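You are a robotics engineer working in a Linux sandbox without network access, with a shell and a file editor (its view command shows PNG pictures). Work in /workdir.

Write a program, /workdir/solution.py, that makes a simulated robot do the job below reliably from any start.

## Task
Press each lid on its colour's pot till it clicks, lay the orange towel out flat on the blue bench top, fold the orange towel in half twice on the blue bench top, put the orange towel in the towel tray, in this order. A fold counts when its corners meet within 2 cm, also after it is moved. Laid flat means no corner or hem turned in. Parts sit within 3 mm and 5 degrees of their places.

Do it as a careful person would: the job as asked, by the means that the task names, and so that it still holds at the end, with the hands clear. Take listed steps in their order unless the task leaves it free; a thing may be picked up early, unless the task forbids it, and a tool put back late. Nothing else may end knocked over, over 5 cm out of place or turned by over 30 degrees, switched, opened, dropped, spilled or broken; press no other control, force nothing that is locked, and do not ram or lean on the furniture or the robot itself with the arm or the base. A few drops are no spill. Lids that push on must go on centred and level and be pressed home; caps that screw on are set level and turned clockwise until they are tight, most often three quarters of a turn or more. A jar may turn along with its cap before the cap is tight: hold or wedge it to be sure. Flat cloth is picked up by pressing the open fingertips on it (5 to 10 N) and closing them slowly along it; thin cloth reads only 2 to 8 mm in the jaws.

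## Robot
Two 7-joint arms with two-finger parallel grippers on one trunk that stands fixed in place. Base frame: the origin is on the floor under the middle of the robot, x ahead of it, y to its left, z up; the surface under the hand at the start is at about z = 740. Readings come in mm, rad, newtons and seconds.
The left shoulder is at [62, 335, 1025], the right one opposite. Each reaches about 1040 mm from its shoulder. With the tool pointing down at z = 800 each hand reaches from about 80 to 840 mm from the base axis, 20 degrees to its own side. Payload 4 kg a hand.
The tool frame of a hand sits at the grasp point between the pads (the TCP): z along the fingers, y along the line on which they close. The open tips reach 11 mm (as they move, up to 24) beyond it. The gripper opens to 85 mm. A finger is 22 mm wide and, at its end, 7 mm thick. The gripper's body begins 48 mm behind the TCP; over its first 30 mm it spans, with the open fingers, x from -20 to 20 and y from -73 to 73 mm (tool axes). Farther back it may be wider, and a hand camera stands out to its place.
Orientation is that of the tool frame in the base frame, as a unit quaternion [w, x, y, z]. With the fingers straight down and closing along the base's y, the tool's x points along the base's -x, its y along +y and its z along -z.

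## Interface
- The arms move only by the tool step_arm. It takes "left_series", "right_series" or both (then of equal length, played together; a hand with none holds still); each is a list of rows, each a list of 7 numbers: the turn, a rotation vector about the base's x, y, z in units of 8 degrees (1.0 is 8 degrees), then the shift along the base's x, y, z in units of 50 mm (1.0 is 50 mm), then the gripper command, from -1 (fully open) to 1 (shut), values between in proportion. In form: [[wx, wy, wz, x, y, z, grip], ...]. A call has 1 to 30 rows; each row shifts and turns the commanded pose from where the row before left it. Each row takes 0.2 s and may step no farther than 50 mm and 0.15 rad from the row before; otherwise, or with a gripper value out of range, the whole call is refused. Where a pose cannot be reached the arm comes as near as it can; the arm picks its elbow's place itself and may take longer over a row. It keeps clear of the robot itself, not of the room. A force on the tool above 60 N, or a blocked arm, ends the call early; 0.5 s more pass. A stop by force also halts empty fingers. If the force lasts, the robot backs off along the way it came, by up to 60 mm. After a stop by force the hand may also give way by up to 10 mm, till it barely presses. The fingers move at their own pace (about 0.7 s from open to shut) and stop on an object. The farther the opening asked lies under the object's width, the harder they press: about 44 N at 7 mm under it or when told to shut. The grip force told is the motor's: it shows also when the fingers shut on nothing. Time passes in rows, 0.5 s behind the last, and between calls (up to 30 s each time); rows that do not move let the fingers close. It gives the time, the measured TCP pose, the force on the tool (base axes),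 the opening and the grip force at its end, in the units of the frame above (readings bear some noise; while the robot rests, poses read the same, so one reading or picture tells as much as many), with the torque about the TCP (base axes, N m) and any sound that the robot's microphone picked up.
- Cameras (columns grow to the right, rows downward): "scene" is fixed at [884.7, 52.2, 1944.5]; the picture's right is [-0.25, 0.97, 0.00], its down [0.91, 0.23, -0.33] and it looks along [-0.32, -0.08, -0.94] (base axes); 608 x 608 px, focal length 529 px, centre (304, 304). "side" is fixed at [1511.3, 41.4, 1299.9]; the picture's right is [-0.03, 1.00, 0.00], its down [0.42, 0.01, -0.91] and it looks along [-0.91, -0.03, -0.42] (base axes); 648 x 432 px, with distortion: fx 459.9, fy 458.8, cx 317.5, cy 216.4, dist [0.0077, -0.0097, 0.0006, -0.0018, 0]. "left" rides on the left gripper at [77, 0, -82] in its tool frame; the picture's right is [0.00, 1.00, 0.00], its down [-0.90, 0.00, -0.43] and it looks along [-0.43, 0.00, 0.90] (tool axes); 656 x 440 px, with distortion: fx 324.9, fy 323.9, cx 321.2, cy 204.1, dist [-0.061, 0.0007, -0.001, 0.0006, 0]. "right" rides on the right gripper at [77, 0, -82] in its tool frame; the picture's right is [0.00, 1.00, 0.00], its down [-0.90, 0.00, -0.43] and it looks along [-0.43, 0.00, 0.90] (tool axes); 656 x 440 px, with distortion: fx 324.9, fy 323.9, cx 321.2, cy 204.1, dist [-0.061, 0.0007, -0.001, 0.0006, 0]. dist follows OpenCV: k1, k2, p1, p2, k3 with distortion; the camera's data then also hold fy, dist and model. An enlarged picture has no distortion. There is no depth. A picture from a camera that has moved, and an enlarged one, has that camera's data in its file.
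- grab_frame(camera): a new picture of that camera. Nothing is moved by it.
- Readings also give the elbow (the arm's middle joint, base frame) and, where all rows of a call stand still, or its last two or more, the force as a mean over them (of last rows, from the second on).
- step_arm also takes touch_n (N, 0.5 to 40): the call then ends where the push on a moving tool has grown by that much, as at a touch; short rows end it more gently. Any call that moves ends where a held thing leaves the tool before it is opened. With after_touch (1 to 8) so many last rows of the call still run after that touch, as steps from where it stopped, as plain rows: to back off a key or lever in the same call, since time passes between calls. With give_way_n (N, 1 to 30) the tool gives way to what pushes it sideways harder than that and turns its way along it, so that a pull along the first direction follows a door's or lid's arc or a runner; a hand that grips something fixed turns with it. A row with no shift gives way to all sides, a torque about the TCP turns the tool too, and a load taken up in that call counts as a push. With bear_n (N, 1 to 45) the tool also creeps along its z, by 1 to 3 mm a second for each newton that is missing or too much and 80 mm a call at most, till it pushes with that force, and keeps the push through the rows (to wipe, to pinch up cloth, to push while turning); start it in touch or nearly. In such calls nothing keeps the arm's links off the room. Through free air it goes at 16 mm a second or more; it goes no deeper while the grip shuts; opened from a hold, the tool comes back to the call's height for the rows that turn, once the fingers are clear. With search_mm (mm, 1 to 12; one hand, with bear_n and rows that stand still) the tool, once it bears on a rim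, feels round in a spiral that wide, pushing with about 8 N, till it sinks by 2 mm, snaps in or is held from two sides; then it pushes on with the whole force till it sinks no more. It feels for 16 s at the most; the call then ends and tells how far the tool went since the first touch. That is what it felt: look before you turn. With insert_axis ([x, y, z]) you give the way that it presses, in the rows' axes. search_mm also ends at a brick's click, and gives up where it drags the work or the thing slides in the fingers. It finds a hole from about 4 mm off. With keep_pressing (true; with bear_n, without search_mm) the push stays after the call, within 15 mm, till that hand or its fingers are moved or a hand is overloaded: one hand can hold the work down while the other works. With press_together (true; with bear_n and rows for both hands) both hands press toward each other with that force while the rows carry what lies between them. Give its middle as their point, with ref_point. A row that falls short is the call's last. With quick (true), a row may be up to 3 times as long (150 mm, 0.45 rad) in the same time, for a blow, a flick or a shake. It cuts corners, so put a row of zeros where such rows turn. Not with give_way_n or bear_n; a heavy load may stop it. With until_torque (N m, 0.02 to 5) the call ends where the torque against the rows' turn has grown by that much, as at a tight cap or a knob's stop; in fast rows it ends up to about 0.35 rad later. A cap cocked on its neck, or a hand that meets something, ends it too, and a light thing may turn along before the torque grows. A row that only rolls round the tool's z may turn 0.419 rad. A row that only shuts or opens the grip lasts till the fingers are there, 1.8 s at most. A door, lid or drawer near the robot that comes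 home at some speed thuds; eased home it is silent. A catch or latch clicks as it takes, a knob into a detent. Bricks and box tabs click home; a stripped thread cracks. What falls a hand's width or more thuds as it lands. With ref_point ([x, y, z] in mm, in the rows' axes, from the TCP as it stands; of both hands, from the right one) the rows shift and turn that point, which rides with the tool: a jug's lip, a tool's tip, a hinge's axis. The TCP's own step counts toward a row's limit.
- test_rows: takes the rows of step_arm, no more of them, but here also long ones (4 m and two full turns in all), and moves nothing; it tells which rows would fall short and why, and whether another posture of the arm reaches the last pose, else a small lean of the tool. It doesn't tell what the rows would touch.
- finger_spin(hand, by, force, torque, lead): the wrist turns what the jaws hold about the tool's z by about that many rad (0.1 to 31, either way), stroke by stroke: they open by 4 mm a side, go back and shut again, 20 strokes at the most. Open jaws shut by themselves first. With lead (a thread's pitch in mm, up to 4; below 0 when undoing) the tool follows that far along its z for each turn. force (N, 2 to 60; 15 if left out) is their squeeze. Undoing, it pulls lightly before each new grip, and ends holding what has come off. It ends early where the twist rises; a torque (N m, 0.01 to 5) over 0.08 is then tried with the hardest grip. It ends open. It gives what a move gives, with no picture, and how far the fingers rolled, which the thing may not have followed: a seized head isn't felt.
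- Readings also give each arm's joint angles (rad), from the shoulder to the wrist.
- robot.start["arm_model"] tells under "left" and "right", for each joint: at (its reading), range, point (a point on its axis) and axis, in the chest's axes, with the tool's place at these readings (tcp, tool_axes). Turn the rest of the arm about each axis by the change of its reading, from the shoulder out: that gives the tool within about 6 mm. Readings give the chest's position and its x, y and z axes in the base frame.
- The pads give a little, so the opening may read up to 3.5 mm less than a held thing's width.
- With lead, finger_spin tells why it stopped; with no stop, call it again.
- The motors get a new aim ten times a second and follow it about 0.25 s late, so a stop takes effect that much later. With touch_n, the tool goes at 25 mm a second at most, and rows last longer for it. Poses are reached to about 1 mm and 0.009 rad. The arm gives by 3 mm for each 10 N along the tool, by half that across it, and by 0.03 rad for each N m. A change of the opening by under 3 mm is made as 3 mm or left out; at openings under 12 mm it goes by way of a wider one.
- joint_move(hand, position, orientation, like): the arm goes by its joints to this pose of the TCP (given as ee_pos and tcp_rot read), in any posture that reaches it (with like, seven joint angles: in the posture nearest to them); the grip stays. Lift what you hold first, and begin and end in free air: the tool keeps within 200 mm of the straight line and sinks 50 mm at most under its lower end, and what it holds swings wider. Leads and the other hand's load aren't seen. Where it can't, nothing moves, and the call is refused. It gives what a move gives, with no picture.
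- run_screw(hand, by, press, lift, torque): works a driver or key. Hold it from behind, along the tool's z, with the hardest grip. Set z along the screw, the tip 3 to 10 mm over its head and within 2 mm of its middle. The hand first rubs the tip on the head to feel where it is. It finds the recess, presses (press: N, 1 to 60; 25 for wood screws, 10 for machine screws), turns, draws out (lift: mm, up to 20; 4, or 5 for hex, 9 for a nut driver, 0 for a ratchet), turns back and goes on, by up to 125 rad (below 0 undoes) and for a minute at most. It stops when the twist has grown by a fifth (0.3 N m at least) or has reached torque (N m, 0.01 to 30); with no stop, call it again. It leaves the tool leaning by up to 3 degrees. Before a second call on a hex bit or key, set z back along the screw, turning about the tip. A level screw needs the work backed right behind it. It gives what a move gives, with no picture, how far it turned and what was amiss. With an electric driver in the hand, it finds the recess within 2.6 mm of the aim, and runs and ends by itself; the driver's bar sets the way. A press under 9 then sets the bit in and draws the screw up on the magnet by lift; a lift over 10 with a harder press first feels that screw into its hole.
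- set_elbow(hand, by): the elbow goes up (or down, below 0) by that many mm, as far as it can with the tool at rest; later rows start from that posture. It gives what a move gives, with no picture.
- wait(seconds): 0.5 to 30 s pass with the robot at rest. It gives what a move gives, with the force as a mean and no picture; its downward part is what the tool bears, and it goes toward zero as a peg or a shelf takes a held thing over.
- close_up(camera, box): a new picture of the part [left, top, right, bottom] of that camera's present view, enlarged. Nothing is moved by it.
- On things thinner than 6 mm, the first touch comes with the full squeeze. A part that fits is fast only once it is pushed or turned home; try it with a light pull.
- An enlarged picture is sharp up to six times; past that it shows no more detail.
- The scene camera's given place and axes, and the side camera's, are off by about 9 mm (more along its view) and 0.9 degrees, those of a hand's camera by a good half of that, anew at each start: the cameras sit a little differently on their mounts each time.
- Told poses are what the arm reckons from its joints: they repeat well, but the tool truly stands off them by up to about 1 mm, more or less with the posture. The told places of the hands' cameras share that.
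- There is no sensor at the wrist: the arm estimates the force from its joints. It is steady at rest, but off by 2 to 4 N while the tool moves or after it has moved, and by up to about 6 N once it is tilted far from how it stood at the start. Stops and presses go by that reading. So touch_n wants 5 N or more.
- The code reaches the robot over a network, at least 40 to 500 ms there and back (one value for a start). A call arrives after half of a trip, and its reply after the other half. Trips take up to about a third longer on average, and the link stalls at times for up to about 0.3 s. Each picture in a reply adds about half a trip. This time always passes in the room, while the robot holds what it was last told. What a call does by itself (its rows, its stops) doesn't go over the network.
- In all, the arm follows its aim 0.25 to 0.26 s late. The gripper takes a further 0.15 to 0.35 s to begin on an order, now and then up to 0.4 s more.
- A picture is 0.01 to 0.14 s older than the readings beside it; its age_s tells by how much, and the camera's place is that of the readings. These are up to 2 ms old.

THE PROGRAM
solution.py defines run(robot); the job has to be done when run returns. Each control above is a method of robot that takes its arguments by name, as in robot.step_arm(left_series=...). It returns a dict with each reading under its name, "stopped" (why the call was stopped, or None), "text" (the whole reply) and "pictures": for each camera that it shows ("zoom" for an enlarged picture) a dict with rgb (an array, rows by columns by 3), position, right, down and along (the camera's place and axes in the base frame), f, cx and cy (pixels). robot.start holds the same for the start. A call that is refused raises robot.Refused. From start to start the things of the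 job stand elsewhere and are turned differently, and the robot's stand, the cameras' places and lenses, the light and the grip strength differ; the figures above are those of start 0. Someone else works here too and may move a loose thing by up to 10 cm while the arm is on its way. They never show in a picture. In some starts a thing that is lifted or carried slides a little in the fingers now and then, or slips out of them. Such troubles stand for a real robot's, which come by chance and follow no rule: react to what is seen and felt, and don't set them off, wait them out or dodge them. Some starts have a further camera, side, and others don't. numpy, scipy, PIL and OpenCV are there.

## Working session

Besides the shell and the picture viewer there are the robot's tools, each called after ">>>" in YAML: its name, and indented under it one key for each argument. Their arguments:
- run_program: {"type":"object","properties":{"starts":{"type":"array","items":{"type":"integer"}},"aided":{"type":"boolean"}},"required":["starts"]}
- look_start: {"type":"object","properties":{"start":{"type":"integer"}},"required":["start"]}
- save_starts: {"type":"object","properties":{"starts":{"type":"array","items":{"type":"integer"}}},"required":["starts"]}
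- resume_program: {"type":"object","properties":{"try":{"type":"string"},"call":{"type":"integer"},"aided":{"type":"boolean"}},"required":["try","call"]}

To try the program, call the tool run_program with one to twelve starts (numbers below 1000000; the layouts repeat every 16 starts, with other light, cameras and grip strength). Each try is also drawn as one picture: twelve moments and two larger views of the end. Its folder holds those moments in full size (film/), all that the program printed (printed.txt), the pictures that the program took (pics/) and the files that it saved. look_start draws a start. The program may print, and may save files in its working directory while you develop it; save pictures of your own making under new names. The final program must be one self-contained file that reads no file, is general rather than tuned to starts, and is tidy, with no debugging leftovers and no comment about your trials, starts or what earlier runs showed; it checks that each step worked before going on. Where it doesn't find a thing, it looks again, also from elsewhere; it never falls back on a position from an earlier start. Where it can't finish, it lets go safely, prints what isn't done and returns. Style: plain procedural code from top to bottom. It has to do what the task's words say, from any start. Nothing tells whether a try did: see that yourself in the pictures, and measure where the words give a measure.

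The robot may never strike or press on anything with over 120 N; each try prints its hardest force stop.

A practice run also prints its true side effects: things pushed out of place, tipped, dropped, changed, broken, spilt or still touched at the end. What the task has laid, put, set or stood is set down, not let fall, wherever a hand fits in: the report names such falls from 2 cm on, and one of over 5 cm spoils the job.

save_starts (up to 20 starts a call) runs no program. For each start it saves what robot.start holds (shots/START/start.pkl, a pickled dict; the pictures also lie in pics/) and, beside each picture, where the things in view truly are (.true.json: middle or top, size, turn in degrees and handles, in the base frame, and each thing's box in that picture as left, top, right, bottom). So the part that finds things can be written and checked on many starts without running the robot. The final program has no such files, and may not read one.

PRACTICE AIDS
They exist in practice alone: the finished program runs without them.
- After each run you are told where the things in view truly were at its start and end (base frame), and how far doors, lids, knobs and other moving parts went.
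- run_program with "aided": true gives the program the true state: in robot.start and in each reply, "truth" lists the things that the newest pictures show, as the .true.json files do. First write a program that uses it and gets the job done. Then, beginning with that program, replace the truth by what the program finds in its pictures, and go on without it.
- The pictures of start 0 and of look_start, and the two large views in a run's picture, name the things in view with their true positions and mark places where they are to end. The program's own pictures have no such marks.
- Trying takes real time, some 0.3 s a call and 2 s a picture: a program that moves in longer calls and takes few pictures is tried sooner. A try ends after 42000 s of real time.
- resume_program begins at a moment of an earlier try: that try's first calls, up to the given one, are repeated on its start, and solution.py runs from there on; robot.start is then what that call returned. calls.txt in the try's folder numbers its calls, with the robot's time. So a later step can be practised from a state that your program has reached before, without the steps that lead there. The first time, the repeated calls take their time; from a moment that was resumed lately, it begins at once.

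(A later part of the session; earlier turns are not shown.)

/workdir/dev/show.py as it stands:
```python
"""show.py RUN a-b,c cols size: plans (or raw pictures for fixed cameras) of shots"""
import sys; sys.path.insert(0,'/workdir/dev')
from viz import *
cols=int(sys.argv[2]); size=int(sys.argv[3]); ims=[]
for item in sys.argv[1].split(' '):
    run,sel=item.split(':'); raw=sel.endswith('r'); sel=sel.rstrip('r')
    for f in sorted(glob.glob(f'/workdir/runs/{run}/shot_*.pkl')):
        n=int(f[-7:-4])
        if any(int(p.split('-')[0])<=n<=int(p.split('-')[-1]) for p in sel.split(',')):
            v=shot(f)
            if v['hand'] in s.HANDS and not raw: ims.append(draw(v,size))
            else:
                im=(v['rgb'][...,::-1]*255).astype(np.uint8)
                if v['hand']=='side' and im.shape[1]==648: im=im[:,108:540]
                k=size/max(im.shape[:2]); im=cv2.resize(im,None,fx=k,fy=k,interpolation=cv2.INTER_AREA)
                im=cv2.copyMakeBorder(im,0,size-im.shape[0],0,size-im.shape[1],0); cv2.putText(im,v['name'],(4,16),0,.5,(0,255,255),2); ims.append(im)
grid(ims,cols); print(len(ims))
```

```bash
cd /workdir && python3 dev/story.py '028_start3[24]' 2>&1 | cut -c1-170; grep -h "REPORT" runs/028_start34/trace.txt runs/028_start40/trace.txt runs/028_start47/trace.txt runs/028_start32/trace.txt| grep -v overview | cut -c1-220
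```

```text
== 028_start32
168 t237 tray [636 305] -8 [301 240]
171 t240 strip 321.0 [-369 166]
   177 overview hems 125 209 sides 189 92 diag 107 287 top 807.0 open 0.31  [1, 3, 1, 1]
177 t245 ACTION []
   185 t263 pinch r c3@27 flaw 0.5 w 2.4 lean 1 tw -176
   197 t291 pinch l c1@65 flaw 0.3 w 1.2 lean 0 tw 134
   206 t314 pinch l c1@47 flaw 0.4 w 1.5 lean 0 tw 134
   215 t332 pinch l c1@37 flaw 0.6 w 0.0 lean 0 tw 129
   224 t355 pinch l c1@69 flaw 2.9 w 5.7 lean 0 tw 90
224 t355 keeper right 0.49 normal
   taut True 369 
   235 peaks [('0.7', '0.99', '231'), ('1.3', '0.32', '375'), ('1.3', '0.19', '364')]
   242 t392 pinch l c2@20 flaw 0.6 w 2.4 lean 1 tw -178
   taut False 257 
   255 overview hems 292 292 sides 357 351 diag 451 466 top 747.0 open 0.8  [7, 1, -92, -93]
      shape [492 -97] 2 [332.6 285.2] [1.3 6.2] [2.5 1.4 1.4 2.3] 1.4
255 t422 ACTION draw
   265 overview hems 286 296 sides 436 436 diag 520 528 top 748.0 open 1.0  [5, 1, 1, 1]
      shape [555 -104] 1 [431.4 286.6] [2.4 6.4] [0.7 2.9 3.7 0.7] 1.5
265 t445 STAGE flat
   274 t465 pinch l c2@198 flaw  w 6.0 lean 4 tw 180
   274 t465 pinch r c3@197 flaw  w 6.0 lean 4 tw -180
   285 overview hems 294 298 sides 9 4 diag 295 297 top 753.0 open 0.5  [9, 2, 1, 1]
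285 t486 STAGE fold1
      shape [457 -101] -90 [290.2 214.3] [3.1 0.7] [2.2 2.3 0.7 0.9] 1.2
   294 t508 pinch l c1@132 flaw  w 6.9 lean 1 tw 0
   294 t508 pinch r c2@226 flaw  w 2.1 lean 12 tw -180
   300 overview hems 290 293 sides 9 3 diag 290 293 top 750.0 open 0.5  [9, 2, 1, 1]
      shape [458 -99] -89 [287.5 213.4] [5.8 1.1] [4.5 2.5 0.2 1.4] 1.3
   309 t543 pinch l c2@131 flaw  w 6.3 lean 0 tw 0
   309 t543 pinch r c2@232 flaw  w 6.3 lean 12 tw 180
   320 overview hems 23 21 sides 12 12 diag 24 24 top 766.0 open 0.28  [10, 1, 2, 1]
320 t564 STAGE fold2
323 t570 tray [636 306] -7 [301 241]
      shape [453 -53] -2 [222.8 144.9] [14.5 6.6] [1.2 1.8 11.8 5.6] 2.5
   332 t586 pinch l c1@127 flaw  w 8.1 lean 1 tw 0
   332 t586 pinch r c1@217 flaw  w 6.9 lean 12 tw -180
   340 travel<park<look_down right hand out of reach, approached as far as the arm can: row 1 (row 1: the arm would meet the other arm; short by 20.0 mm and
   341 travel<park<look_down right hand out of reach, approached as far as the arm can: row 1 (row 1: the arm would meet the other arm; short by 41.0 mm and
   346 overview hems 97 5 sides 19 103 diag 23 104 top 765.0 open 0.27  [5, 9, 7, 5]
      shape [638 301] 3 [220.7 148.1] [19.2 0.9] [11 3.1 0.7 3.4] 1.5
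346 t615 STAGE tray
   351 smoothed hems 100 5 sides 19 105 diag 23 106 top 764.0 open 0.27  [5, 10, 7, 5]
   354 overview hems 100 5 sides 19 105 diag 23 106 top 764.0 open 0.27  [5, 10, 7, 5]
== 028_start34
179 t236 tray [601 439] 12 [300 240]
182 t241 strip 321.0 [-218 291]
   188 overview hems 123 224 sides 200 91 diag 97 302 top 798.0 open 0.3  [1, 14, 4, 1]
188 t246 ACTION [[(([711, 78]), 1.2), (([510, 208]), 0.5)], [(([510, 208]), 0.5), (([707, 76]), 2.0)]]
   194 undisturbed [(0.993), (0.691)]
194 t258 LOST ['pinch', 'touch_down']
   206 overview hems 123 224 sides 200 90 diag 96 302 top 796.0 open 0.3  [1, 14, 5, 1]
206 t280 ACTION []
   214 t301 pinch r c3@21 flaw 0.4 w 2.6 lean 0 tw 179
   226 t327 pinch l c1@47 flaw 0.4 w 1.9 lean 1 tw 133
226 t327 keeper right 0.38 normal
   taut False 390 
   237 peaks [('0.5', '0.62', '417'), ('0.5', '1.0', '244'), ('1.2', '-0.97', '46')]
   244 t361 pinch l c2@19 flaw 0.5 w 2.6 lean 1 tw -179
   taut False 258 
   257 overview hems 294 293 sides 355 353 diag 458 462 top 753.0 open 0.81  [13, 2, -93, -93]
      shape [490 37] 0 [333.9 289.2] [0.3 8.3] [3.8 0.5 1.5 1.1] 1.1
257 t392 ACTION draw
   267 overview hems 290 296 sides 432 432 diag 522 522 top 753.0 open 1.0  [13, 2, 1, 1]
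      shape [555 38] 0 [432.2 288.9] [4.3 0.3] [2.7 3.1 3.1 0.5] 1.3
267 t415 STAGE flat
   276 t432 pinch l c2@190 flaw  w 2.6 lean 4 tw -180
   276 t432 pinch r c3@198 flaw  w 2.6 lean 4 tw -180
   287 overview hems 294 297 sides 13 12 diag 299 292 top 756.0 open 0.52  [15, 4, 1, 2]
287 t452 STAGE fold1
      shape [455 38] -90 [293.8 216.4] [2.9 0.2] [2 4.6 4 0.5] 1.2
   296 t475 pinch l c1@128 flaw  w 5.8 lean 0 tw 0
   296 t475 pinch r c2@232 flaw  w 6.7 lean 13 tw -180
   307 overview hems 40 122 sides 139 134 diag 167 135 top 772.0 open 0.36  [12, 1, 1, 2]
307 t498 STAGE fold2
310 t502 tray [602 433] 12 [300 229]
310 t502 LOST ['see_to_towel', 'put_in_tray']
   319 overview hems 40 122 sides 139 134 diag 167 135 top 772.0 open 0.36  [12, 1, 1, 2]
319 t516 ACTION []
   326 t536 pinch l c2@55 flaw 2.3 w 6.4 lean 0 tw 150
338 t576 LOST ['take_hem_by_triangle', 'take_lowest_corner']
   344 overview hems 156 44 sides 80 72 diag 85 90 top 800.0 open 0.21  [6, 8, 1, 15]
344 t588 ACTION []
   352 t614 pinch r c2@33 flaw 2.9 w 8.3 lean 0 tw -90
364 t653 LOST ['take_hem_by_triangle', 'take_lowest_corner']
## REPORT laid hems 292 297 sides 393 399 diag 493 494 top 768.0 open 0.93 [[656, -112, 13], [661, 180, 2], [262, 184, -2], [263, -113, -1]]
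## REPORT hanging hems 292 293 sides 14 9 diag 297 289 top 984.0 open 0.06 [[690, -116, 32], [699, 176, 25], [692, 181, 27], [677, -112, 27]]
## REPORT hanging hems 42 136 sides 147 153 diag 190 138 top 916.0 open 0.14 [[558, -111, 28], [536, -75, 30], [405, -1, 1], [416, -137, 2]]
## REPORT laid hems 280 230 sides 112 382 diag 270 377 top 771.0 open 0.65 [[310, -38, 1], [199, -295, 6], [554, -154, 2], [405, 21, 1]]
## REPORT laid hems 292 296 sides 397 374 diag 475 494 top 770.0 open 0.9 [[597, -293, 3], [598, -1, 1], [224, 1, 1], [200, -294, 6]]
## REPORT hanging hems 293 296 sides 10 6 diag 299 291 top 985.0 open 0.07 [[696, -294, 28], [704, -1, 30], [702, 5, 31], [687, -291, 26]]
## REPORT hanging hems 28 70 sides 103 138 diag 166 77 top 920.0 open 0.13 [[561, -285, 34], [536, -272, 33], [424, -197, 2], [469, -251, 1]]
## REPORT laid hems 289 296 sides 393 396 diag 485 498 top 768.0 open 0.89 [[654, -207, 15], [659, 82, 1], [263, 79, -3], [261, -217, -1]]
## REPORT hanging hems 289 294 sides 16 10 diag 297 286 top 985.0 open 0.08 [[717, -218, 34], [708, 71, 31], [703, 79, 29], [703, -215, 27]]
## REPORT hanging hems 31 119 sides 107 124 diag 151 105 top 917.0 open 0.13 [[564, -230, 36], [558, -200, 31], [471, -116, 2], [463, -235, 2]]
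## REPORT laid hems 291 299 sides 402 356 diag 466 492 top 768.0 open 0.87 [[659, 41, 1], [627, -248, 1], [273, -219, 27], [259, 79, 3]]
## REPORT laid hems 291 298 sides 396 399 diag 490 499 top 768.0 open 0.9 [[659, -240, 7], [660, 51, 1], [261, 46, 1], [263, -252, -3]]
## REPORT hanging hems 293 295 sides 9 2 diag 292 296 top 985.0 open 0.09 [[696, -249, 30], [710, 44, 31], [709, 43, 30], [688, -251, 26]]
## REPORT hanging hems 24 18 sides 17 4 diag 27 17 top 921.0 open 0.08 [[564, -225, 38], [549, -207, 31], [547, -207, 27], [563, -214, 25]]
## REPORT smoothed hems 100 5 sides 19 105 diag 23 106 top 764.0 open 0.27 [[750, 357, 5], [669, 299, 10], [739, 377, 7], [743, 375, 5]]
```

```bash
cd /workdir && sed -n '/STAGE fold1/,/STAGE fold2/p' runs/028_start34/trace.txt | cut -c1-200; python3 dev/show.py '028_start34:287,291-292,300-307r 028_start40:307,316-327r 028_start47:259,268-279r 028_start32:309-320r' 5 360
```

```text
## STAGE fold1
## shape [455.  38.] -90 [293.8 216.4] [2.9 0.2] [2.  4.6 4.  0.5] 1.2
288 step travel<touch_down left_=16 t=456.5 real=4368
     l [543.0, 37.9, 807.1] F=[1.8, 0.4, 1.2] w=40.3 g=0.0 q=[0.6, 0.8, 0.0, 1.4, -0.0, 0.9, -0.5]
289 step travel<touch_down right=15 t=460.9 real=4391
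     r [365.0, 36.4, 807.0] F=[-1.0, -1.0, -0.6] w=40.0 g=0.1 q=[0.9, 0.6, -0.1, 1.9, 0.4, 0.6, -1.4]
290 step snap<undisturbed<touch_down left_=1 t=461.7 real=4396
     l [542.0, 38.4, 805.6] F=[0.1, 0.7, 1.3] w=40.3 g=0.0 q=[0.6, 0.8, 0.0, 1.4, -0.0, 0.9, -0.5]
291 grab snap<undisturbed<touch_down<pinch camer=left
292 step snap<undisturbed<touch_down right=1 t=463.5 real=4407
     r [364.6, 38.4, 807.6] F=[-1.2, -1.1, -0.7] w=40.0 g=0.1 q=[0.9, 0.6, -0.1, 1.9, 0.4, 0.6, -1.4]
293 grab snap<undisturbed<touch_down<pinch camer=right
## undisturbed [np.float64(0.972), np.float64(1.0)]
294 step touch_down<pinch<fold_again left_=2 right=2 t=464.8 real=4420
     l [541.7, 37.5, 777.3] F=[-0.2, -1.4, 2.3] w=40.3 g=0.1 q=[0.6, 0.9, 0.0, 1.4, -0.0, 0.9, -0.5]
     r [364.2, 36.6, 777.7] F=[0.6, -1.3, 1.5] w=40.0 g=0.0 q=[0.9, 0.7, -0.1, 1.9, 0.4, 0.5, -1.4]
295 step touch_down<pinch<fold_again left_=4 right=4 touch=6 t=466.4 real=4456
     l [542.6, 37.7, 766.2] F=[-0.2, -1.4, 3.3] w=40.6 g=0.1 q=[0.6, 0.9, 0.0, 1.4, -0.0, 0.8, -0.5]
     r [364.0, 37.9, 765.7] F=[-0.3, 0.1, 1.1] w=40.0 g=0.0 q=[1.0, 0.7, -0.0, 1.9, 0.5, 0.4, -1.4]
     !! stopped in row 4 (left hand): the force on the tool changed by as much as was asked; the commanded pose now lies on the row's line, as far along as the tool got
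     towel [[560, -113, 755], [563, 181, 744], [553, 186, 741], [560, -111, 742]] open=0.52 top=755.0
296 step work_fingers<pinch<fold_again left_=12 right=12 bear_=9 t=474.8 real=4719
     l [543.4, 36.6, 767.7] F=[-1.4, -1.7, 10.0] w=5.8 g=4.4 q=[0.6, 0.9, 0.0, 1.4, -0.0, 0.8, -0.5]
     r [366.5, 38.5, 767.0] F=[-0.8, -1.8, 9.4] w=6.7 g=5.7 q=[1.0, 0.7, -0.0, 1.9, 0.5, 0.4, -1.4]
     towel [[563, -97, 753], [568, 163, 744], [560, 169, 741], [562, -95, 742]] open=0.46 top=763.0
## pinched left [542.  38.] w 5.8 g 4.4 lean 0 twist 0
## pinched right [369.  37.] w 6.7 g 5.7 lean 13 twist -180
297 step carry<hoist<lay_folded left_=2 right=2 t=476.3 real=4756
     l [542.2, 38.1, 781.7] F=[0.7, -0.8, 1.2] w=2.6 g=29.9 q=[0.6, 0.9, 0.0, 1.4, -0.0, 0.9, -0.5]
     r [364.8, 36.9, 782.9] F=[-0.8, 0.1, 0.2] w=3.5 g=29.0 q=[1.0, 0.7, -0.0, 1.9, 0.4, 0.5, -1.4]
     towel [[563, -93, 754], [551, 172, 744], [540, 184, 741], [562, -94, 742]] open=0.46 top=774.0
298 step carry<hoist<lay_folded left_=9 right=9 t=479.4 real=4851
     l [541.5, -92.2, 925.6] F=[-0.6, -0.4, 0.4] w=2.6 g=29.9 q=[0.7, 0.9, 0.0, 0.8, -0.0, 1.4, -0.7]
     r [364.7, -92.1, 925.1] F=[-0.1, -0.4, 0.9] w=3.5 g=29.9 q=[0.7, 0.2, -0.1, 2.0, 0.3, 0.7, -1.0]
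     towel [[558, -111, 768], [536, -75, 770], [405, -1, 741], [416, -137, 742]] open=0.14 top=916.0
## REPORT hanging hems 42 136 sides 147 153 diag 190 138 top 916.0 open 0.14 [[558, -111, 28], [536, -75, 30], [405, -1, 1], [416, -137, 2]]
299 step carry<lay_folded<fold_again left_=4 right=4 t=481.6 real=4921
     l [540.6, -93.4, 905.5] F=[-0.3, -0.6, -0.3] w=2.6 g=29.5 q=[0.7, 0.9, 0.0, 0.9, -0.0, 1.4, -0.7]
     r [364.4, -92.3, 908.1] F=[0.3, -0.9, 0.5] w=3.5 g=30.0 q=[0.7, 0.3, -0.1, 2.1, 0.3, 0.7, -1.0]
     towel [[556, -118, 749], [534, -81, 750], [405, -1, 741], [416, -137, 742]] open=0.14 top=899.0
300 grab side_view<lay_folded<fold_again<see_to_towel camer=side
301 step carry<lay_folded<fold_again left_=16 right=16 t=485.6 real=5028
     l [541.5, 146.4, 769.1] F=[-1.4, -1.0, 0.2] w=2.6 g=29.9 q=[0.4, 0.8, 0.0, 1.6, -0.0, 0.7, -0.3]
     r [365.0, 145.9, 771.1] F=[0.4, -2.1, 3.0] w=3.5 g=29.6 q=[1.1, 0.9, -0.1, 1.5, 0.4, 0.7, -1.4]
     towel [[558, 13, 750], [527, 38, 741], [393, 49, 741], [438, -64, 742]] open=0.35 top=769.0
302 step set_opening<let_go<lay_folded left_=1 right=1 t=487.0 real=5060
     l [541.5, 146.7, 769.0] F=[-0.9, -1.1, 0.7] w=24.3 g=0.0 q=[0.4, 0.8, 0.0, 1.6, -0.0, 0.7, -0.3]
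     r [364.7, 146.1, 770.5] F=[0.0, -1.4, 0.8] w=24.3 g=0.0 q=[1.1, 0.9, -0.1, 1.5, 0.4, 0.7, -1.4]
     towel [[554, 11, 752], [527, 38, 741], [393, 49, 741], [438, -64, 742]] open=0.35 top=768.0
303 step withdraw<let_go<lay_folded left_=3 right=3 t=488.3 real=5078
     l [542.0, 146.4, 818.9] F=[-1.4, -1.1, 0.3] w=24.3 g=0.0 q=[0.4, 0.7, 0.0, 1.6, -0.0, 0.8, -0.3]
     r [353.8, 145.6, 819.8] F=[-0.2, -0.9, -0.2] w=24.3 g=0.0 q=[1.1, 0.8, -0.1, 1.5, 0.4, 0.8, -1.4]
     towel [[555, 11, 752], [527, 38, 741], [393, 49, 741], [438, -64, 742]] open=0.36 top=772.0
304 step travel<park<look_down right=18 t=493.2 real=5097
     r [392.5, -554.0, 998.6] F=[0.8, -0.5, -0.7] w=85.1 g=0.1 q=[-0.3, 0.3, 0.4, 1.7, -0.1, 1.2, 0.1]
305 step travel<look<look_down left_=17 t=497.2 real=5114
     l [455.0, 159.0, 1034.6] F=[-0.4, 0.1, 3.0] w=85.1 g=0.0 q=[-0.3, 0.3, -0.6, 1.7, -0.2, 1.1, 1.4]
306 step snap<look<look_down left_=1 t=498.0 real=5117
     l [455.0, 159.0, 1034.1] F=[-0.5, 0.0, 3.0] w=85.1 g=0.0 q=[-0.3, 0.3, -0.6, 1.7, -0.2, 1.1, 1.4]
307 grab snap<look<look_down<overview camer=left
## REPORT overview hems 40 122 sides 139 134 diag 167 135 top 772.0 open 0.36 [[555, 11, 12], [527, 38, 1], [393, 49, 1], [438, -64, 2]]
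## STAGE fold2
12
```

View /workdir/v/a.png

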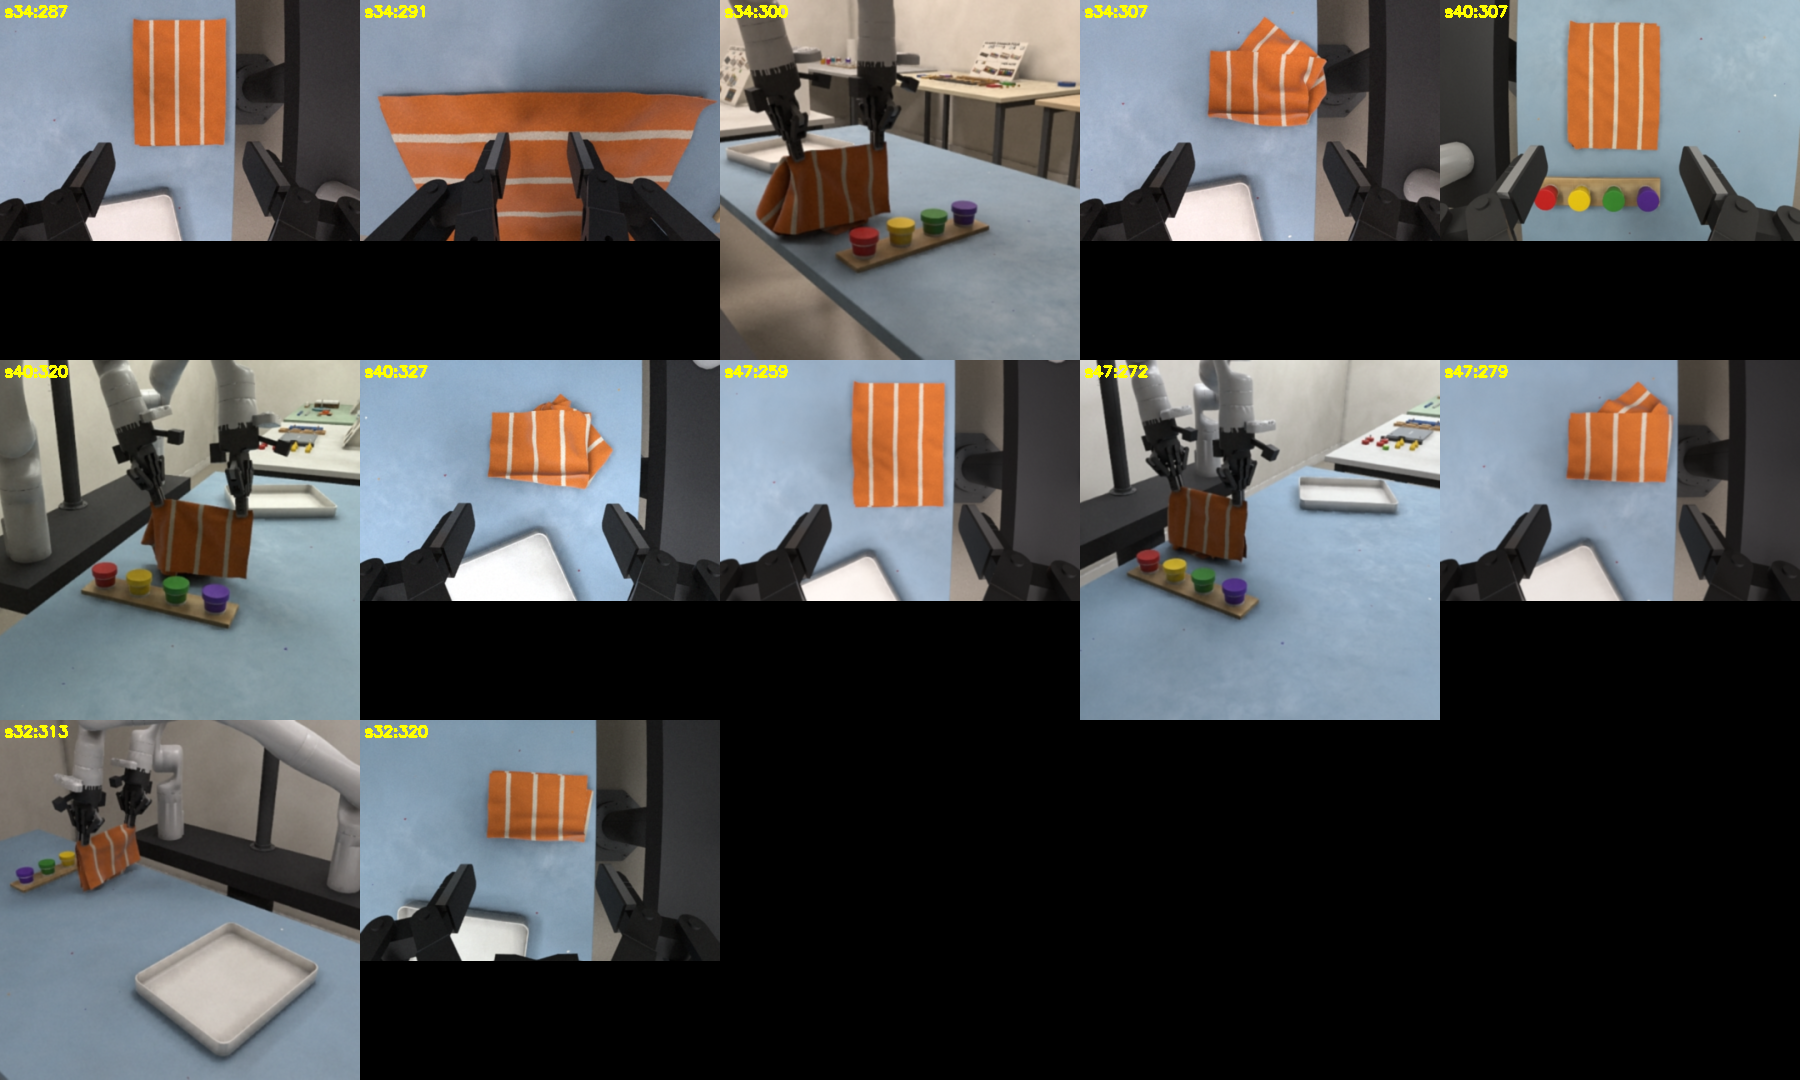

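```bash
cd /workdir && for s in 32 40 47; do echo == $s; sed -n '/STAGE fold1/,/STAGE tray/p' runs/028_start$s/trace.txt | grep -A3 -E "work_fingers|carry<hoist|touch=6" | grep -v "^--" | cut -c1-150 | sed 's/ q=.*//' ; done | head -120
```

```text
== 32
293 step touch_down<pinch<fold_again left_=4 right=4 touch=6 t=498.1 real=6287
     l [544.6, -100.9, 765.8] F=[-2.1, -0.8, 1.6] w=40.5 g=0.3
     r [367.3, -100.3, 765.5] F=[-0.7, -1.6, 3.6] w=39.9 g=0.3
     !! stopped in row 4 (right hand): the force on the tool changed by as much as was asked; the commanded pose now lies on the row's line, as far al
294 step work_fingers<pinch<fold_again left_=12 right=12 bear_=9 t=507.5 real=6629
     l [545.0, -102.6, 766.9] F=[-1.9, -0.3, 9.0] w=6.9 g=3.5
     r [368.8, -100.3, 767.5] F=[1.0, 0.5, 9.3] w=2.1 g=31.7
     towel [[564, -234, 749], [558, 30, 742], [555, 31, 741], [564, -237, 741]] open=0.45 top=761.0
295 step work_fingers<pinch<fold_again left_=12 right=12 bear_=6 t=510.9 real=6722
     l [545.6, -101.1, 765.4] F=[-2.5, 0.3, 6.4] w=39.9 g=0.1
     r [368.1, -100.3, 765.2] F=[0.5, 0.8, 7.0] w=40.5 g=0.0
     towel [[564, -244, 749], [562, 47, 742], [559, 47, 741], [565, -247, 741]] open=0.5 top=751.0
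308 step touch_down<pinch<fold_again left_=4 right=4 touch=6 t=533.5 real=6868
     l [544.8, -98.3, 766.1] F=[-1.1, 0.7, 0.7] w=39.9 g=0.3
     r [366.9, -101.6, 765.8] F=[0.7, 0.5, 1.7] w=40.5 g=0.4
     !! stopped in row 4 (right hand): the force on the tool changed by as much as was asked; the commanded pose now lies on the row's line, as far al
309 step work_fingers<pinch<fold_again left_=12 right=12 bear_=9 t=542.9 real=7120
     l [546.6, -100.2, 767.1] F=[-1.9, -0.1, 9.2] w=6.3 g=7.4
     r [367.0, -100.6, 767.1] F=[0.0, -1.1, 9.3] w=6.3 g=6.2
     towel [[568, -231, 748], [564, 32, 742], [561, 32, 741], [569, -234, 741]] open=0.46 top=760.0
310 step carry<hoist<lay_folded left_=2 right=2 t=544.4 real=7156
     l [544.8, -97.7, 781.0] F=[-2.4, 0.0, -0.1] w=6.3 g=8.1
     r [367.0, -101.0, 783.9] F=[0.4, 0.7, 0.1] w=3.6 g=32.0
     towel [[567, -227, 748], [551, 35, 742], [549, 35, 741], [569, -230, 741]] open=0.44 top=776.0
311 step carry<hoist<lay_folded left_=9 right=9 t=547.1 real=7220
     l [540.8, -226.2, 925.4] F=[-2.6, -0.3, 0.6] w=6.3 g=6.3
     r [362.0, -230.5, 926.7] F=[0.9, -2.1, 0.4] w=3.6 g=31.8
     towel [[564, -225, 778], [549, -207, 771], [547, -207, 767], [563, -214, 765]] open=0.08 top=921.0
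331 step touch_down<pinch<put_in_tray left_=6 right=6 touch=6 t=582.9 real=7506
     l [542.8, 7.2, 767.5] F=[-1.5, 1.5, 1.3] w=40.5 g=0.3
     r [365.0, 15.1, 766.6] F=[0.0, 1.6, 2.3] w=39.9 g=0.1
     !! stopped in row 6 (left hand): the force on the tool changed by as much as was asked; the commanded pose now lies on the row's line, as far alo
332 step work_fingers<pinch<put_in_tray left_=12 right=12 bear_=9 t=586.0 real=7570
     l [542.3, -9.1, 768.8] F=[-2.6, 1.1, 8.7] w=8.1 g=10.6
     r [367.0, 0.6, 768.1] F=[2.5, 2.7, 9.1] w=6.9 g=6.8
     towel [[561, -129, 750], [541, -119, 741], [536, -129, 742], [557, -137, 741]] open=0.25 top=766.0
333 step carry<hoist<lay_in_tray left_=2 right=2 t=587.5 real=7597
     l [541.1, -9.4, 783.0] F=[-2.3, 0.1, 0.0] w=6.0 g=3.0
     r [365.0, -2.4, 783.8] F=[1.0, -0.2, 0.6] w=3.9 g=32.2
     towel [[562, -127, 749], [539, -121, 741], [534, -132, 742], [554, -139, 741]] open=0.25 top=782.0
334 step carry<hoist<lay_in_tray left_=22 right=22 t=593.0 real=7715
     l [723.9, 438.8, 953.6] F=[-1.5, 0.5, -0.8] w=4.5 g=31.9
     r [545.7, 428.8, 954.8] F=[1.4, 0.5, 1.0] w=3.9 g=32.3
     towel [[747, 419, 813], [727, 436, 794], [729, 434, 794], [735, 424, 794]] open=0.06 top=956.0
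== 40
315 step touch_down<pinch<fold_again left_=4 right=4 touch=6 t=641.0 real=7927
     l [543.9, -143.4, 765.8] F=[0.1, 1.1, 0.3] w=40.3 g=0.3
     r [365.9, -143.3, 765.6] F=[0.2, 0.7, 1.5] w=40.0 g=0.3
     !! stopped in row 4 (right hand): the force on the tool changed by as much as was asked; the commanded pose now lies on the row's line, as far al
316 step work_fingers<pinch<fold_again left_=12 right=12 bear_=9 t=650.3 real=8093
     l [544.6, -145.0, 766.8] F=[1.7, 1.2, 8.1] w=3.9 g=5.5
     r [367.2, -142.6, 767.2] F=[1.0, 1.5, 9.4] w=6.4 g=11.5
     towel [[566, -278, 744], [567, -17, 742], [561, -9, 741], [562, -276, 741]] open=0.46 top=762.0
317 step carry<hoist<lay_folded left_=2 right=2 t=651.9 real=8123
     l [544.0, -143.0, 781.7] F=[-0.3, 2.5, 1.6] w=2.5 g=40.8
     r [366.0, -142.9, 783.4] F=[0.6, 0.8, -0.9] w=3.6 g=41.1
     towel [[566, -275, 744], [554, -11, 742], [547, -1, 741], [562, -275, 741]] open=0.44 top=775.0
318 step carry<hoist<lay_folded left_=9 right=9 t=655.4 real=8188
     l [537.8, -266.8, 925.1] F=[-0.1, 1.3, -0.5] w=2.5 g=41.2
     r [362.0, -272.4, 926.4] F=[2.6, 0.9, -0.5] w=3.6 g=41.0
     towel [[561, -285, 774], [536, -272, 773], [424, -197, 742], [469, -251, 741]] open=0.13 top=920.0
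== 47
267 step touch_down<pinch<fold_again left_=4 right=4 touch=6 t=527.4 real=5350
     l [542.5, -68.0, 765.1] F=[0.5, -0.7, 2.5] w=40.9 g=0.3
     r [365.0, -69.5, 765.7] F=[0.4, -0.5, 2.5] w=40.0 g=0.5
     !! stopped in row 4 (left hand): the force on the tool changed by as much as was asked; the commanded pose now lies on the row's line, as far alo
268 step work_fingers<pinch<fold_again left_=12 right=12 bear_=9 t=535.9 real=5593
     l [544.4, -70.0, 766.5] F=[-1.6, 0.2, 8.5] w=4.9 g=3.8
     r [367.1, -68.3, 766.8] F=[-0.1, -1.7, 9.8] w=7.5 g=9.7
     towel [[563, -202, 756], [569, 56, 742], [567, 63, 741], [566, -201, 742]] open=0.45 top=763.0
269 step carry<hoist<lay_folded left_=2 right=2 t=537.7 real=5674
     l [542.4, -67.7, 779.9] F=[-1.6, -0.9, -1.5] w=2.3 g=27.9
     r [366.3, -69.6, 783.2] F=[-0.3, -0.3, 0.3] w=6.1 g=5.4
     towel [[563, -199, 756], [565, 63, 742], [562, 71, 742], [566, -201, 742]] open=0.47 top=774.0
270 step carry<hoist<lay_folded left_=10 right=10 t=540.6 real=5811
     l [540.2, -195.1, 925.1] F=[-0.4, -0.5, 0.9] w=2.3 g=28.2
     r [362.3, -197.8, 925.8] F=[-1.1, -0.1, 0.2] w=6.1 g=5.1
     towel [[564, -230, 776], [558, -200, 771], [471, -116, 742], [463, -235, 742]] open=0.13 top=917.0
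294 step touch_down<pinch<take_corner left_=4 touch=6 t=593.9 real=6473
     l [404.6, -133.8, 764.2] F=[-0.6, -0.2, 2.4] w=40.9 g=0.5
     !! stopped in row 4 (left hand): the force on the tool changed by as much as was asked; the commanded pose now lies on the row's line, as far alo
     towel [[558, -95, 750], [563, -83, 743], [467, -61, 741], [410, -167, 741]] open=0.32 top=782.0
295 step work_fingers<pinch<take_corner left_=12 bear_=9 t=603.5 real=6674
     l [405.0, -134.5, 765.4] F=[-2.2, -0.1, 8.4] w=3.5 g=4.1
     towel [[558, -96, 750], [563, -84, 743], [468, -62, 741], [401, -158, 741]] open=0.31 top=771.0
## pinched left [ 404. -133.] w 3.5 g 4.1 lean 0 twist -180
306 step touch_down<pinch<take_corner right=4 touch=6 t=632.2 real=7248
     r [549.9, -63.0, 766.0] F=[0.2, 0.4, 4.1] w=40.3 g=0.3
     !! stopped in row 4 (right hand): the force on the tool changed by as much as was asked; the commanded pose now lies on the row's line, as far al
     towel [[533, -111, 747], [530, -97, 741], [591, 53, 741], [518, 173, 881]] open=0.25 top=904.0
307 step work_fingers<pinch<take_corner right=12 bear_=9 t=636.3 real=7331
     r [550.6, -60.7, 766.9] F=[-2.4, 1.5, 8.8] w=2.0 g=27.4
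     towel [[534, -100, 743], [537, -105, 743], [591, 42, 741], [518, 173, 882]] open=0.24 top=904.0
## pinched right [550. -63.] w 2.0 g 27.4 lean 0 twist -47
324 step touch_down<pinch<take_corner right=5 touch=6 t=673.5 real=7901
     r [484.6, 46.9, 764.0] F=[-1.6, -0.7, 6.5] w=40.3 g=0.4
     towel [[643, -234, 742], [511, -314, 741], [465, 47, 750], [669, 90, 799]] open=0.7 top=821.0
325 step work_fingers<pinch<take_corner right=12 bear_=9 t=682.0 real=8044
     r [485.4, 48.2, 765.7] F=[-1.6, 1.2, 9.4] w=5.2 g=4.6
     towel [[639, -224, 743], [510, -310, 741], [467, 48, 756], [669, 90, 799]] open=0.68 top=821.0
## pinched right [485.  46.] w 5.2 g 4.6 lean 0 twist 180
326 step carry<hoist<lay_from_hem left_=2 right=2 t=683.8 real=8071
     l [680.7, 72.1, 852.0] F=[-0.4, 0.0, 0.1] w=2.3 g=27.9
     r [484.8, 46.0, 779.9] F=[-1.2, 0.5, 0.3] w=3.2 g=27.9
     towel [[639, -224, 742], [510, -309, 741], [467, 44, 771], [669, 90, 819]] open=0.67 top=841.0
327 step carry<hoist<lay_from_hem left_=28 right=28 t=690.5 real=8179
     l [616.0, 37.4, 1201.1] F=[0.3, -0.9, 0.1] w=2.3 g=27.9
     r [617.5, -174.6, 1201.1] F=[-1.1, -0.4, 1.0] w=3.2 g=28.0
     towel [[656, 39, 795], [646, -235, 833], [619, -192, 1188], [615, 45, 1159]] open=0.11 top=1199.0
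```

```bash
cd /workdir && for r in 023 024 025 026 027; do echo == $r; grep -A3 -E "pinch2|bear_|lift_turn" runs/${r}_start1/trace.txt | grep -v "^--" | cut -c1-170 | sed 's/ q=.*//' | head -32; done; cat dev/exp8.py dev/exp9.py
```

```text
== 023
3 step pinch2<go_pinch left_=2 right=2 t=272.9 real=30
     l [581.0, 70.6, 776.8] F=[-0.7, -0.9, 0.2] w=60.5 g=0.1
     r [454.5, -36.2, 776.8] F=[-1.1, 1.5, 0.6] w=59.9 g=0.1
4 step pinch2<go_pinch left_=4 right=4 touch=6 t=274.5 real=47
     l [580.6, 69.3, 762.7] F=[0.6, -0.3, 2.5] w=60.5 g=0.1
     r [455.5, -36.3, 763.1] F=[-1.0, 1.8, 1.9] w=59.9 g=0.5
     !! stopped in row 4 (right hand): the force on the tool changed by as much as was asked; the commanded pose now lies on the row's line, as far along as the tool got
5 step pinch2<go_pinch left_=17 right=17 bear_=14 t=285.7 real=223
     l [581.8, 68.0, 767.3] F=[-0.6, -0.4, 13.3] w=10.4 g=34.9
     r [459.0, -33.8, 767.4] F=[-2.0, -0.7, 14.7] w=4.0 g=10.2
     towel [[527, 177, 744], [674, -12, 754], [682, -22, 741], [525, 177, 743]] open=0.42 top=763.0
## pinch2 60 14 [('left', 10.4, 34.9), ('right', 4.0, 10.2)]
## TR pinched [[527, 177, 744], [674, -12, 754], [682, -22, 741], [525, 177, 743]] top 763.0 open 0.42
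6 grab pics camer=left
7 grab pics camer=right
== 024
2 step pinch2 left_=1 t=268.9 real=22
     l [540.6, 126.9, 772.4] F=[1.1, -0.7, -0.4] w=40.0 g=0.1
3 step pinch2 left_=3 touch=6 t=270.3 real=45
     l [541.1, 127.5, 765.5] F=[1.0, 0.0, 1.9] w=40.0 g=1.0
     !! stopped in row 3 (left hand): the force on the tool changed by as much as was asked; the commanded pose now lies on the row's line, as far along as the tool got
     towel [[507, 197, 744], [691, -23, 754], [697, -28, 741], [505, 197, 743]] open=0.51 top=754.0
4 step pinch2 left_=9 bear_=9 t=278.3 real=182
     l [541.6, 127.7, 766.5] F=[-0.4, -0.1, 9.4] w=6.5 g=8.3
     towel [[520, 184, 747], [690, -9, 754], [696, -14, 741], [519, 185, 743]] open=0.49 top=756.0
## pinch2 40 9 [('left', 6.5, 8.3)]
## TR pinched [[520, 184, 747], [690, -9, 754], [696, -14, 741], [519, 185, 743]] top 756.0 open 0.49
5 grab  camer=left
6 step  left_=7 t=280.5 real=223
12 step pinch2 left_=1 t=286.3 real=288
     l [638.4, 28.2, 772.3] F=[0.0, -0.1, 0.5] w=47.2 g=0.0
13 step pinch2 left_=3 touch=6 t=287.8 real=305
     l [637.5, 28.3, 764.3] F=[-0.4, -1.8, 2.0] w=47.2 g=0.4
     !! stopped in row 3 (left hand): the force on the tool changed by as much as was asked; the commanded pose now lies on the row's line, as far along as the tool got
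     towel [[506, 201, 741], [690, -14, 756], [697, -19, 741], [519, 195, 742]] open=0.51 top=756.0
14 step pinch2 left_=11 bear_=20 t=293.0 real=399
     l [641.9, 26.0, 766.3] F=[-0.4, 0.3, 19.4] w=4.9 g=36.5
     towel [[541, 198, 741], [682, 7, 754], [692, 7, 741], [547, 196, 742]] open=0.47 top=764.0
## pinch2 48 20 [('left', 4.9, 36.5)]
## TR pinched [[541, 198, 741], [682, 7, 754], [692, 7, 741], [547, 196, 742]] top 764.0 open 0.47
15 grab  camer=left
16 step  left_=7 t=295.2 real=441
22 step pinch2 left_=1 t=301.1 real=519
     l [608.1, 82.0, 772.7] F=[0.1, 1.1, 0.7] w=29.5 g=0.1
23 step pinch2 left_=3 touch=6 t=302.4 real=537
     l [607.3, 83.5, 766.0] F=[-0.4, 0.6, 4.9] w=29.5 g=0.5
     towel [[540, 199, 741], [700, -11, 754], [704, -13, 741], [543, 197, 742]] open=0.5 top=760.0
24 step pinch2 left_=8 bear_=14 t=310.6 real=687
== 025
3 step pinch2<go_pinch left_=2 right=2 t=273.0 real=34
     l [585.8, 72.5, 774.3] F=[-0.7, -0.2, -0.4] w=40.0 g=0.1
     r [449.1, -44.4, 776.8] F=[-0.5, 1.8, 0.8] w=40.3 g=0.0
4 step pinch2<go_pinch left_=3 right=3 touch=6 t=274.4 real=50
     l [586.7, 72.4, 765.4] F=[-0.2, -0.4, 1.9] w=40.0 g=0.2
     r [449.1, -44.3, 766.4] F=[-1.2, 1.0, 1.2] w=40.3 g=0.0
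     !! stopped in row 3 (right hand): the force on the tool changed by as much as was asked; the commanded pose now lies on the row's line, as far along as the tool got
5 step pinch2<go_pinch left_=9 right=9 bear_=9 t=278.7 real=133
     l [587.1, 71.5, 766.5] F=[-1.7, -0.1, 8.8] w=3.2 g=36.6
     r [451.8, -42.6, 767.9] F=[-0.8, 1.4, 9.5] w=3.2 g=36.6
     towel [[522, 184, 744], [681, -15, 753], [687, -19, 741], [519, 184, 744]] open=0.46 top=764.0
## pinch2 40 9 [('left', 3.2, 36.6), ('right', 3.2, 36.6)]
## TR pinched [[522, 184, 744], [681, -15, 753], [687, -19, 741], [519, 184, 744]] top 764.0 open 0.46
6 grab  camer=left
== 026
== 027
6 step  left_=10 right=10 bear_=9 t=316.4 real=146
     l [564.8, 128.1, 768.0] F=[-3.4, 0.5, 9.0] w=4.3 g=18.7
     r [424.9, 21.7, 768.8] F=[-1.4, 3.3, 9.9] w=7.2 g=20.3
     towel [[645, 64, 744], [648, 48, 759], [661, 40, 744], [654, 44, 741]] open=0.25 top=769.0
def run(robot):
    dev_start(robot,True); tr('start')
    l,r=fingertips('left')[:2],fingertips('right')[:2]; mid=(l+r)/2; line=angle_of(l-r); span=length(l-r); state['turn']=180; opening=40; state['share']={'left':0}
    hanging=147-opening/2; d=heading(line+90); path=soft_path(zone_place(200)+73*d,d,hanging,50)
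    move(pair_pose(mid,20,span,line),step=10); move(pair_pose(mid,hanging+20,span,line),step=22); rel('hanging',mid,line)
    move(pair_pose(*path[0],span,line),{'rows':3},step=25); rel('start',path[0][0],line); pics(); note(thickness('left'),thickness('right'))
    move(*[pair_pose(p,h,span,line) for p,h in path[1:]],step=20); rel('laid',path[-1][0],line)
    release(); report('fold2'); rel('free',path[-1][0],line); box(overview(400))
def run(robot):
    dev_start(robot,True); tr('start'); line=38; d=heading(line+90); centre=np.array([527,35.]); span=175
    state['turn']=180; state['share']={'left':0}; opening=44; inside=28
    mid=centre+d*(76-inside+opening/2); low=pair_pose(mid,-2,span,line,opening,True)
    for h,at in low.items(): travel(h,shifted(at,[0,0,60]),height=at[2]+90)
    state['robot'].grab_frame(camera='left')
    move({h:shifted(at,[0,0,14]) for h,at in low.items()},step=15); move(low,step=5,touch_n=6)
    ops=[*np.arange(opening-6,11,-6),0]
    move({'rows':2},*[{h:shifted(aim[h],-d*(opening-max(o,6))/2,o) for h in HANDS} for o in ops],{'rows':2},bear_n=9)
    note([(thickness(h),reading(h,'grasp_force')) for h in HANDS]); mid=mid-d*19; rel('pinched',mid,line); state['robot'].grab_frame(camera='left')
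    move(pair_pose(mid,20,span,line),step=10); move(pair_pose(mid,190,span,line),step=22); rel('hanging',mid,line); pics()
    c,al,_=state['tray']; line2=wrap(angle_of(al),180)+6; d=heading(line2-90); state['share']={}
    to=c-140*d
    note(move(*[pair_pose(mid+p*(to-mid),190,span,line+p*(line2-line)) for p in(.25,.5,.75,1)],step=30), {h:np.round(aim[h]) for h in HANDS})
    move(pair_pose(to,142,span,line2),{'rows':2},step=20); rel('start',to,line2); side_view()
    move(*[pair_pose(c+w*d,h,span,line2) for w,h in((-100,100),(-60,60),(-20,32))],step=15); side_view()
    move(pair_pose(c+58*d,16,span,line2),step=15); rel('laid',c,line2)
    release(); report('tray'); rel('free',c,line2); park('right'); box(plan_of(look('left',c,BENCH,350)))
```

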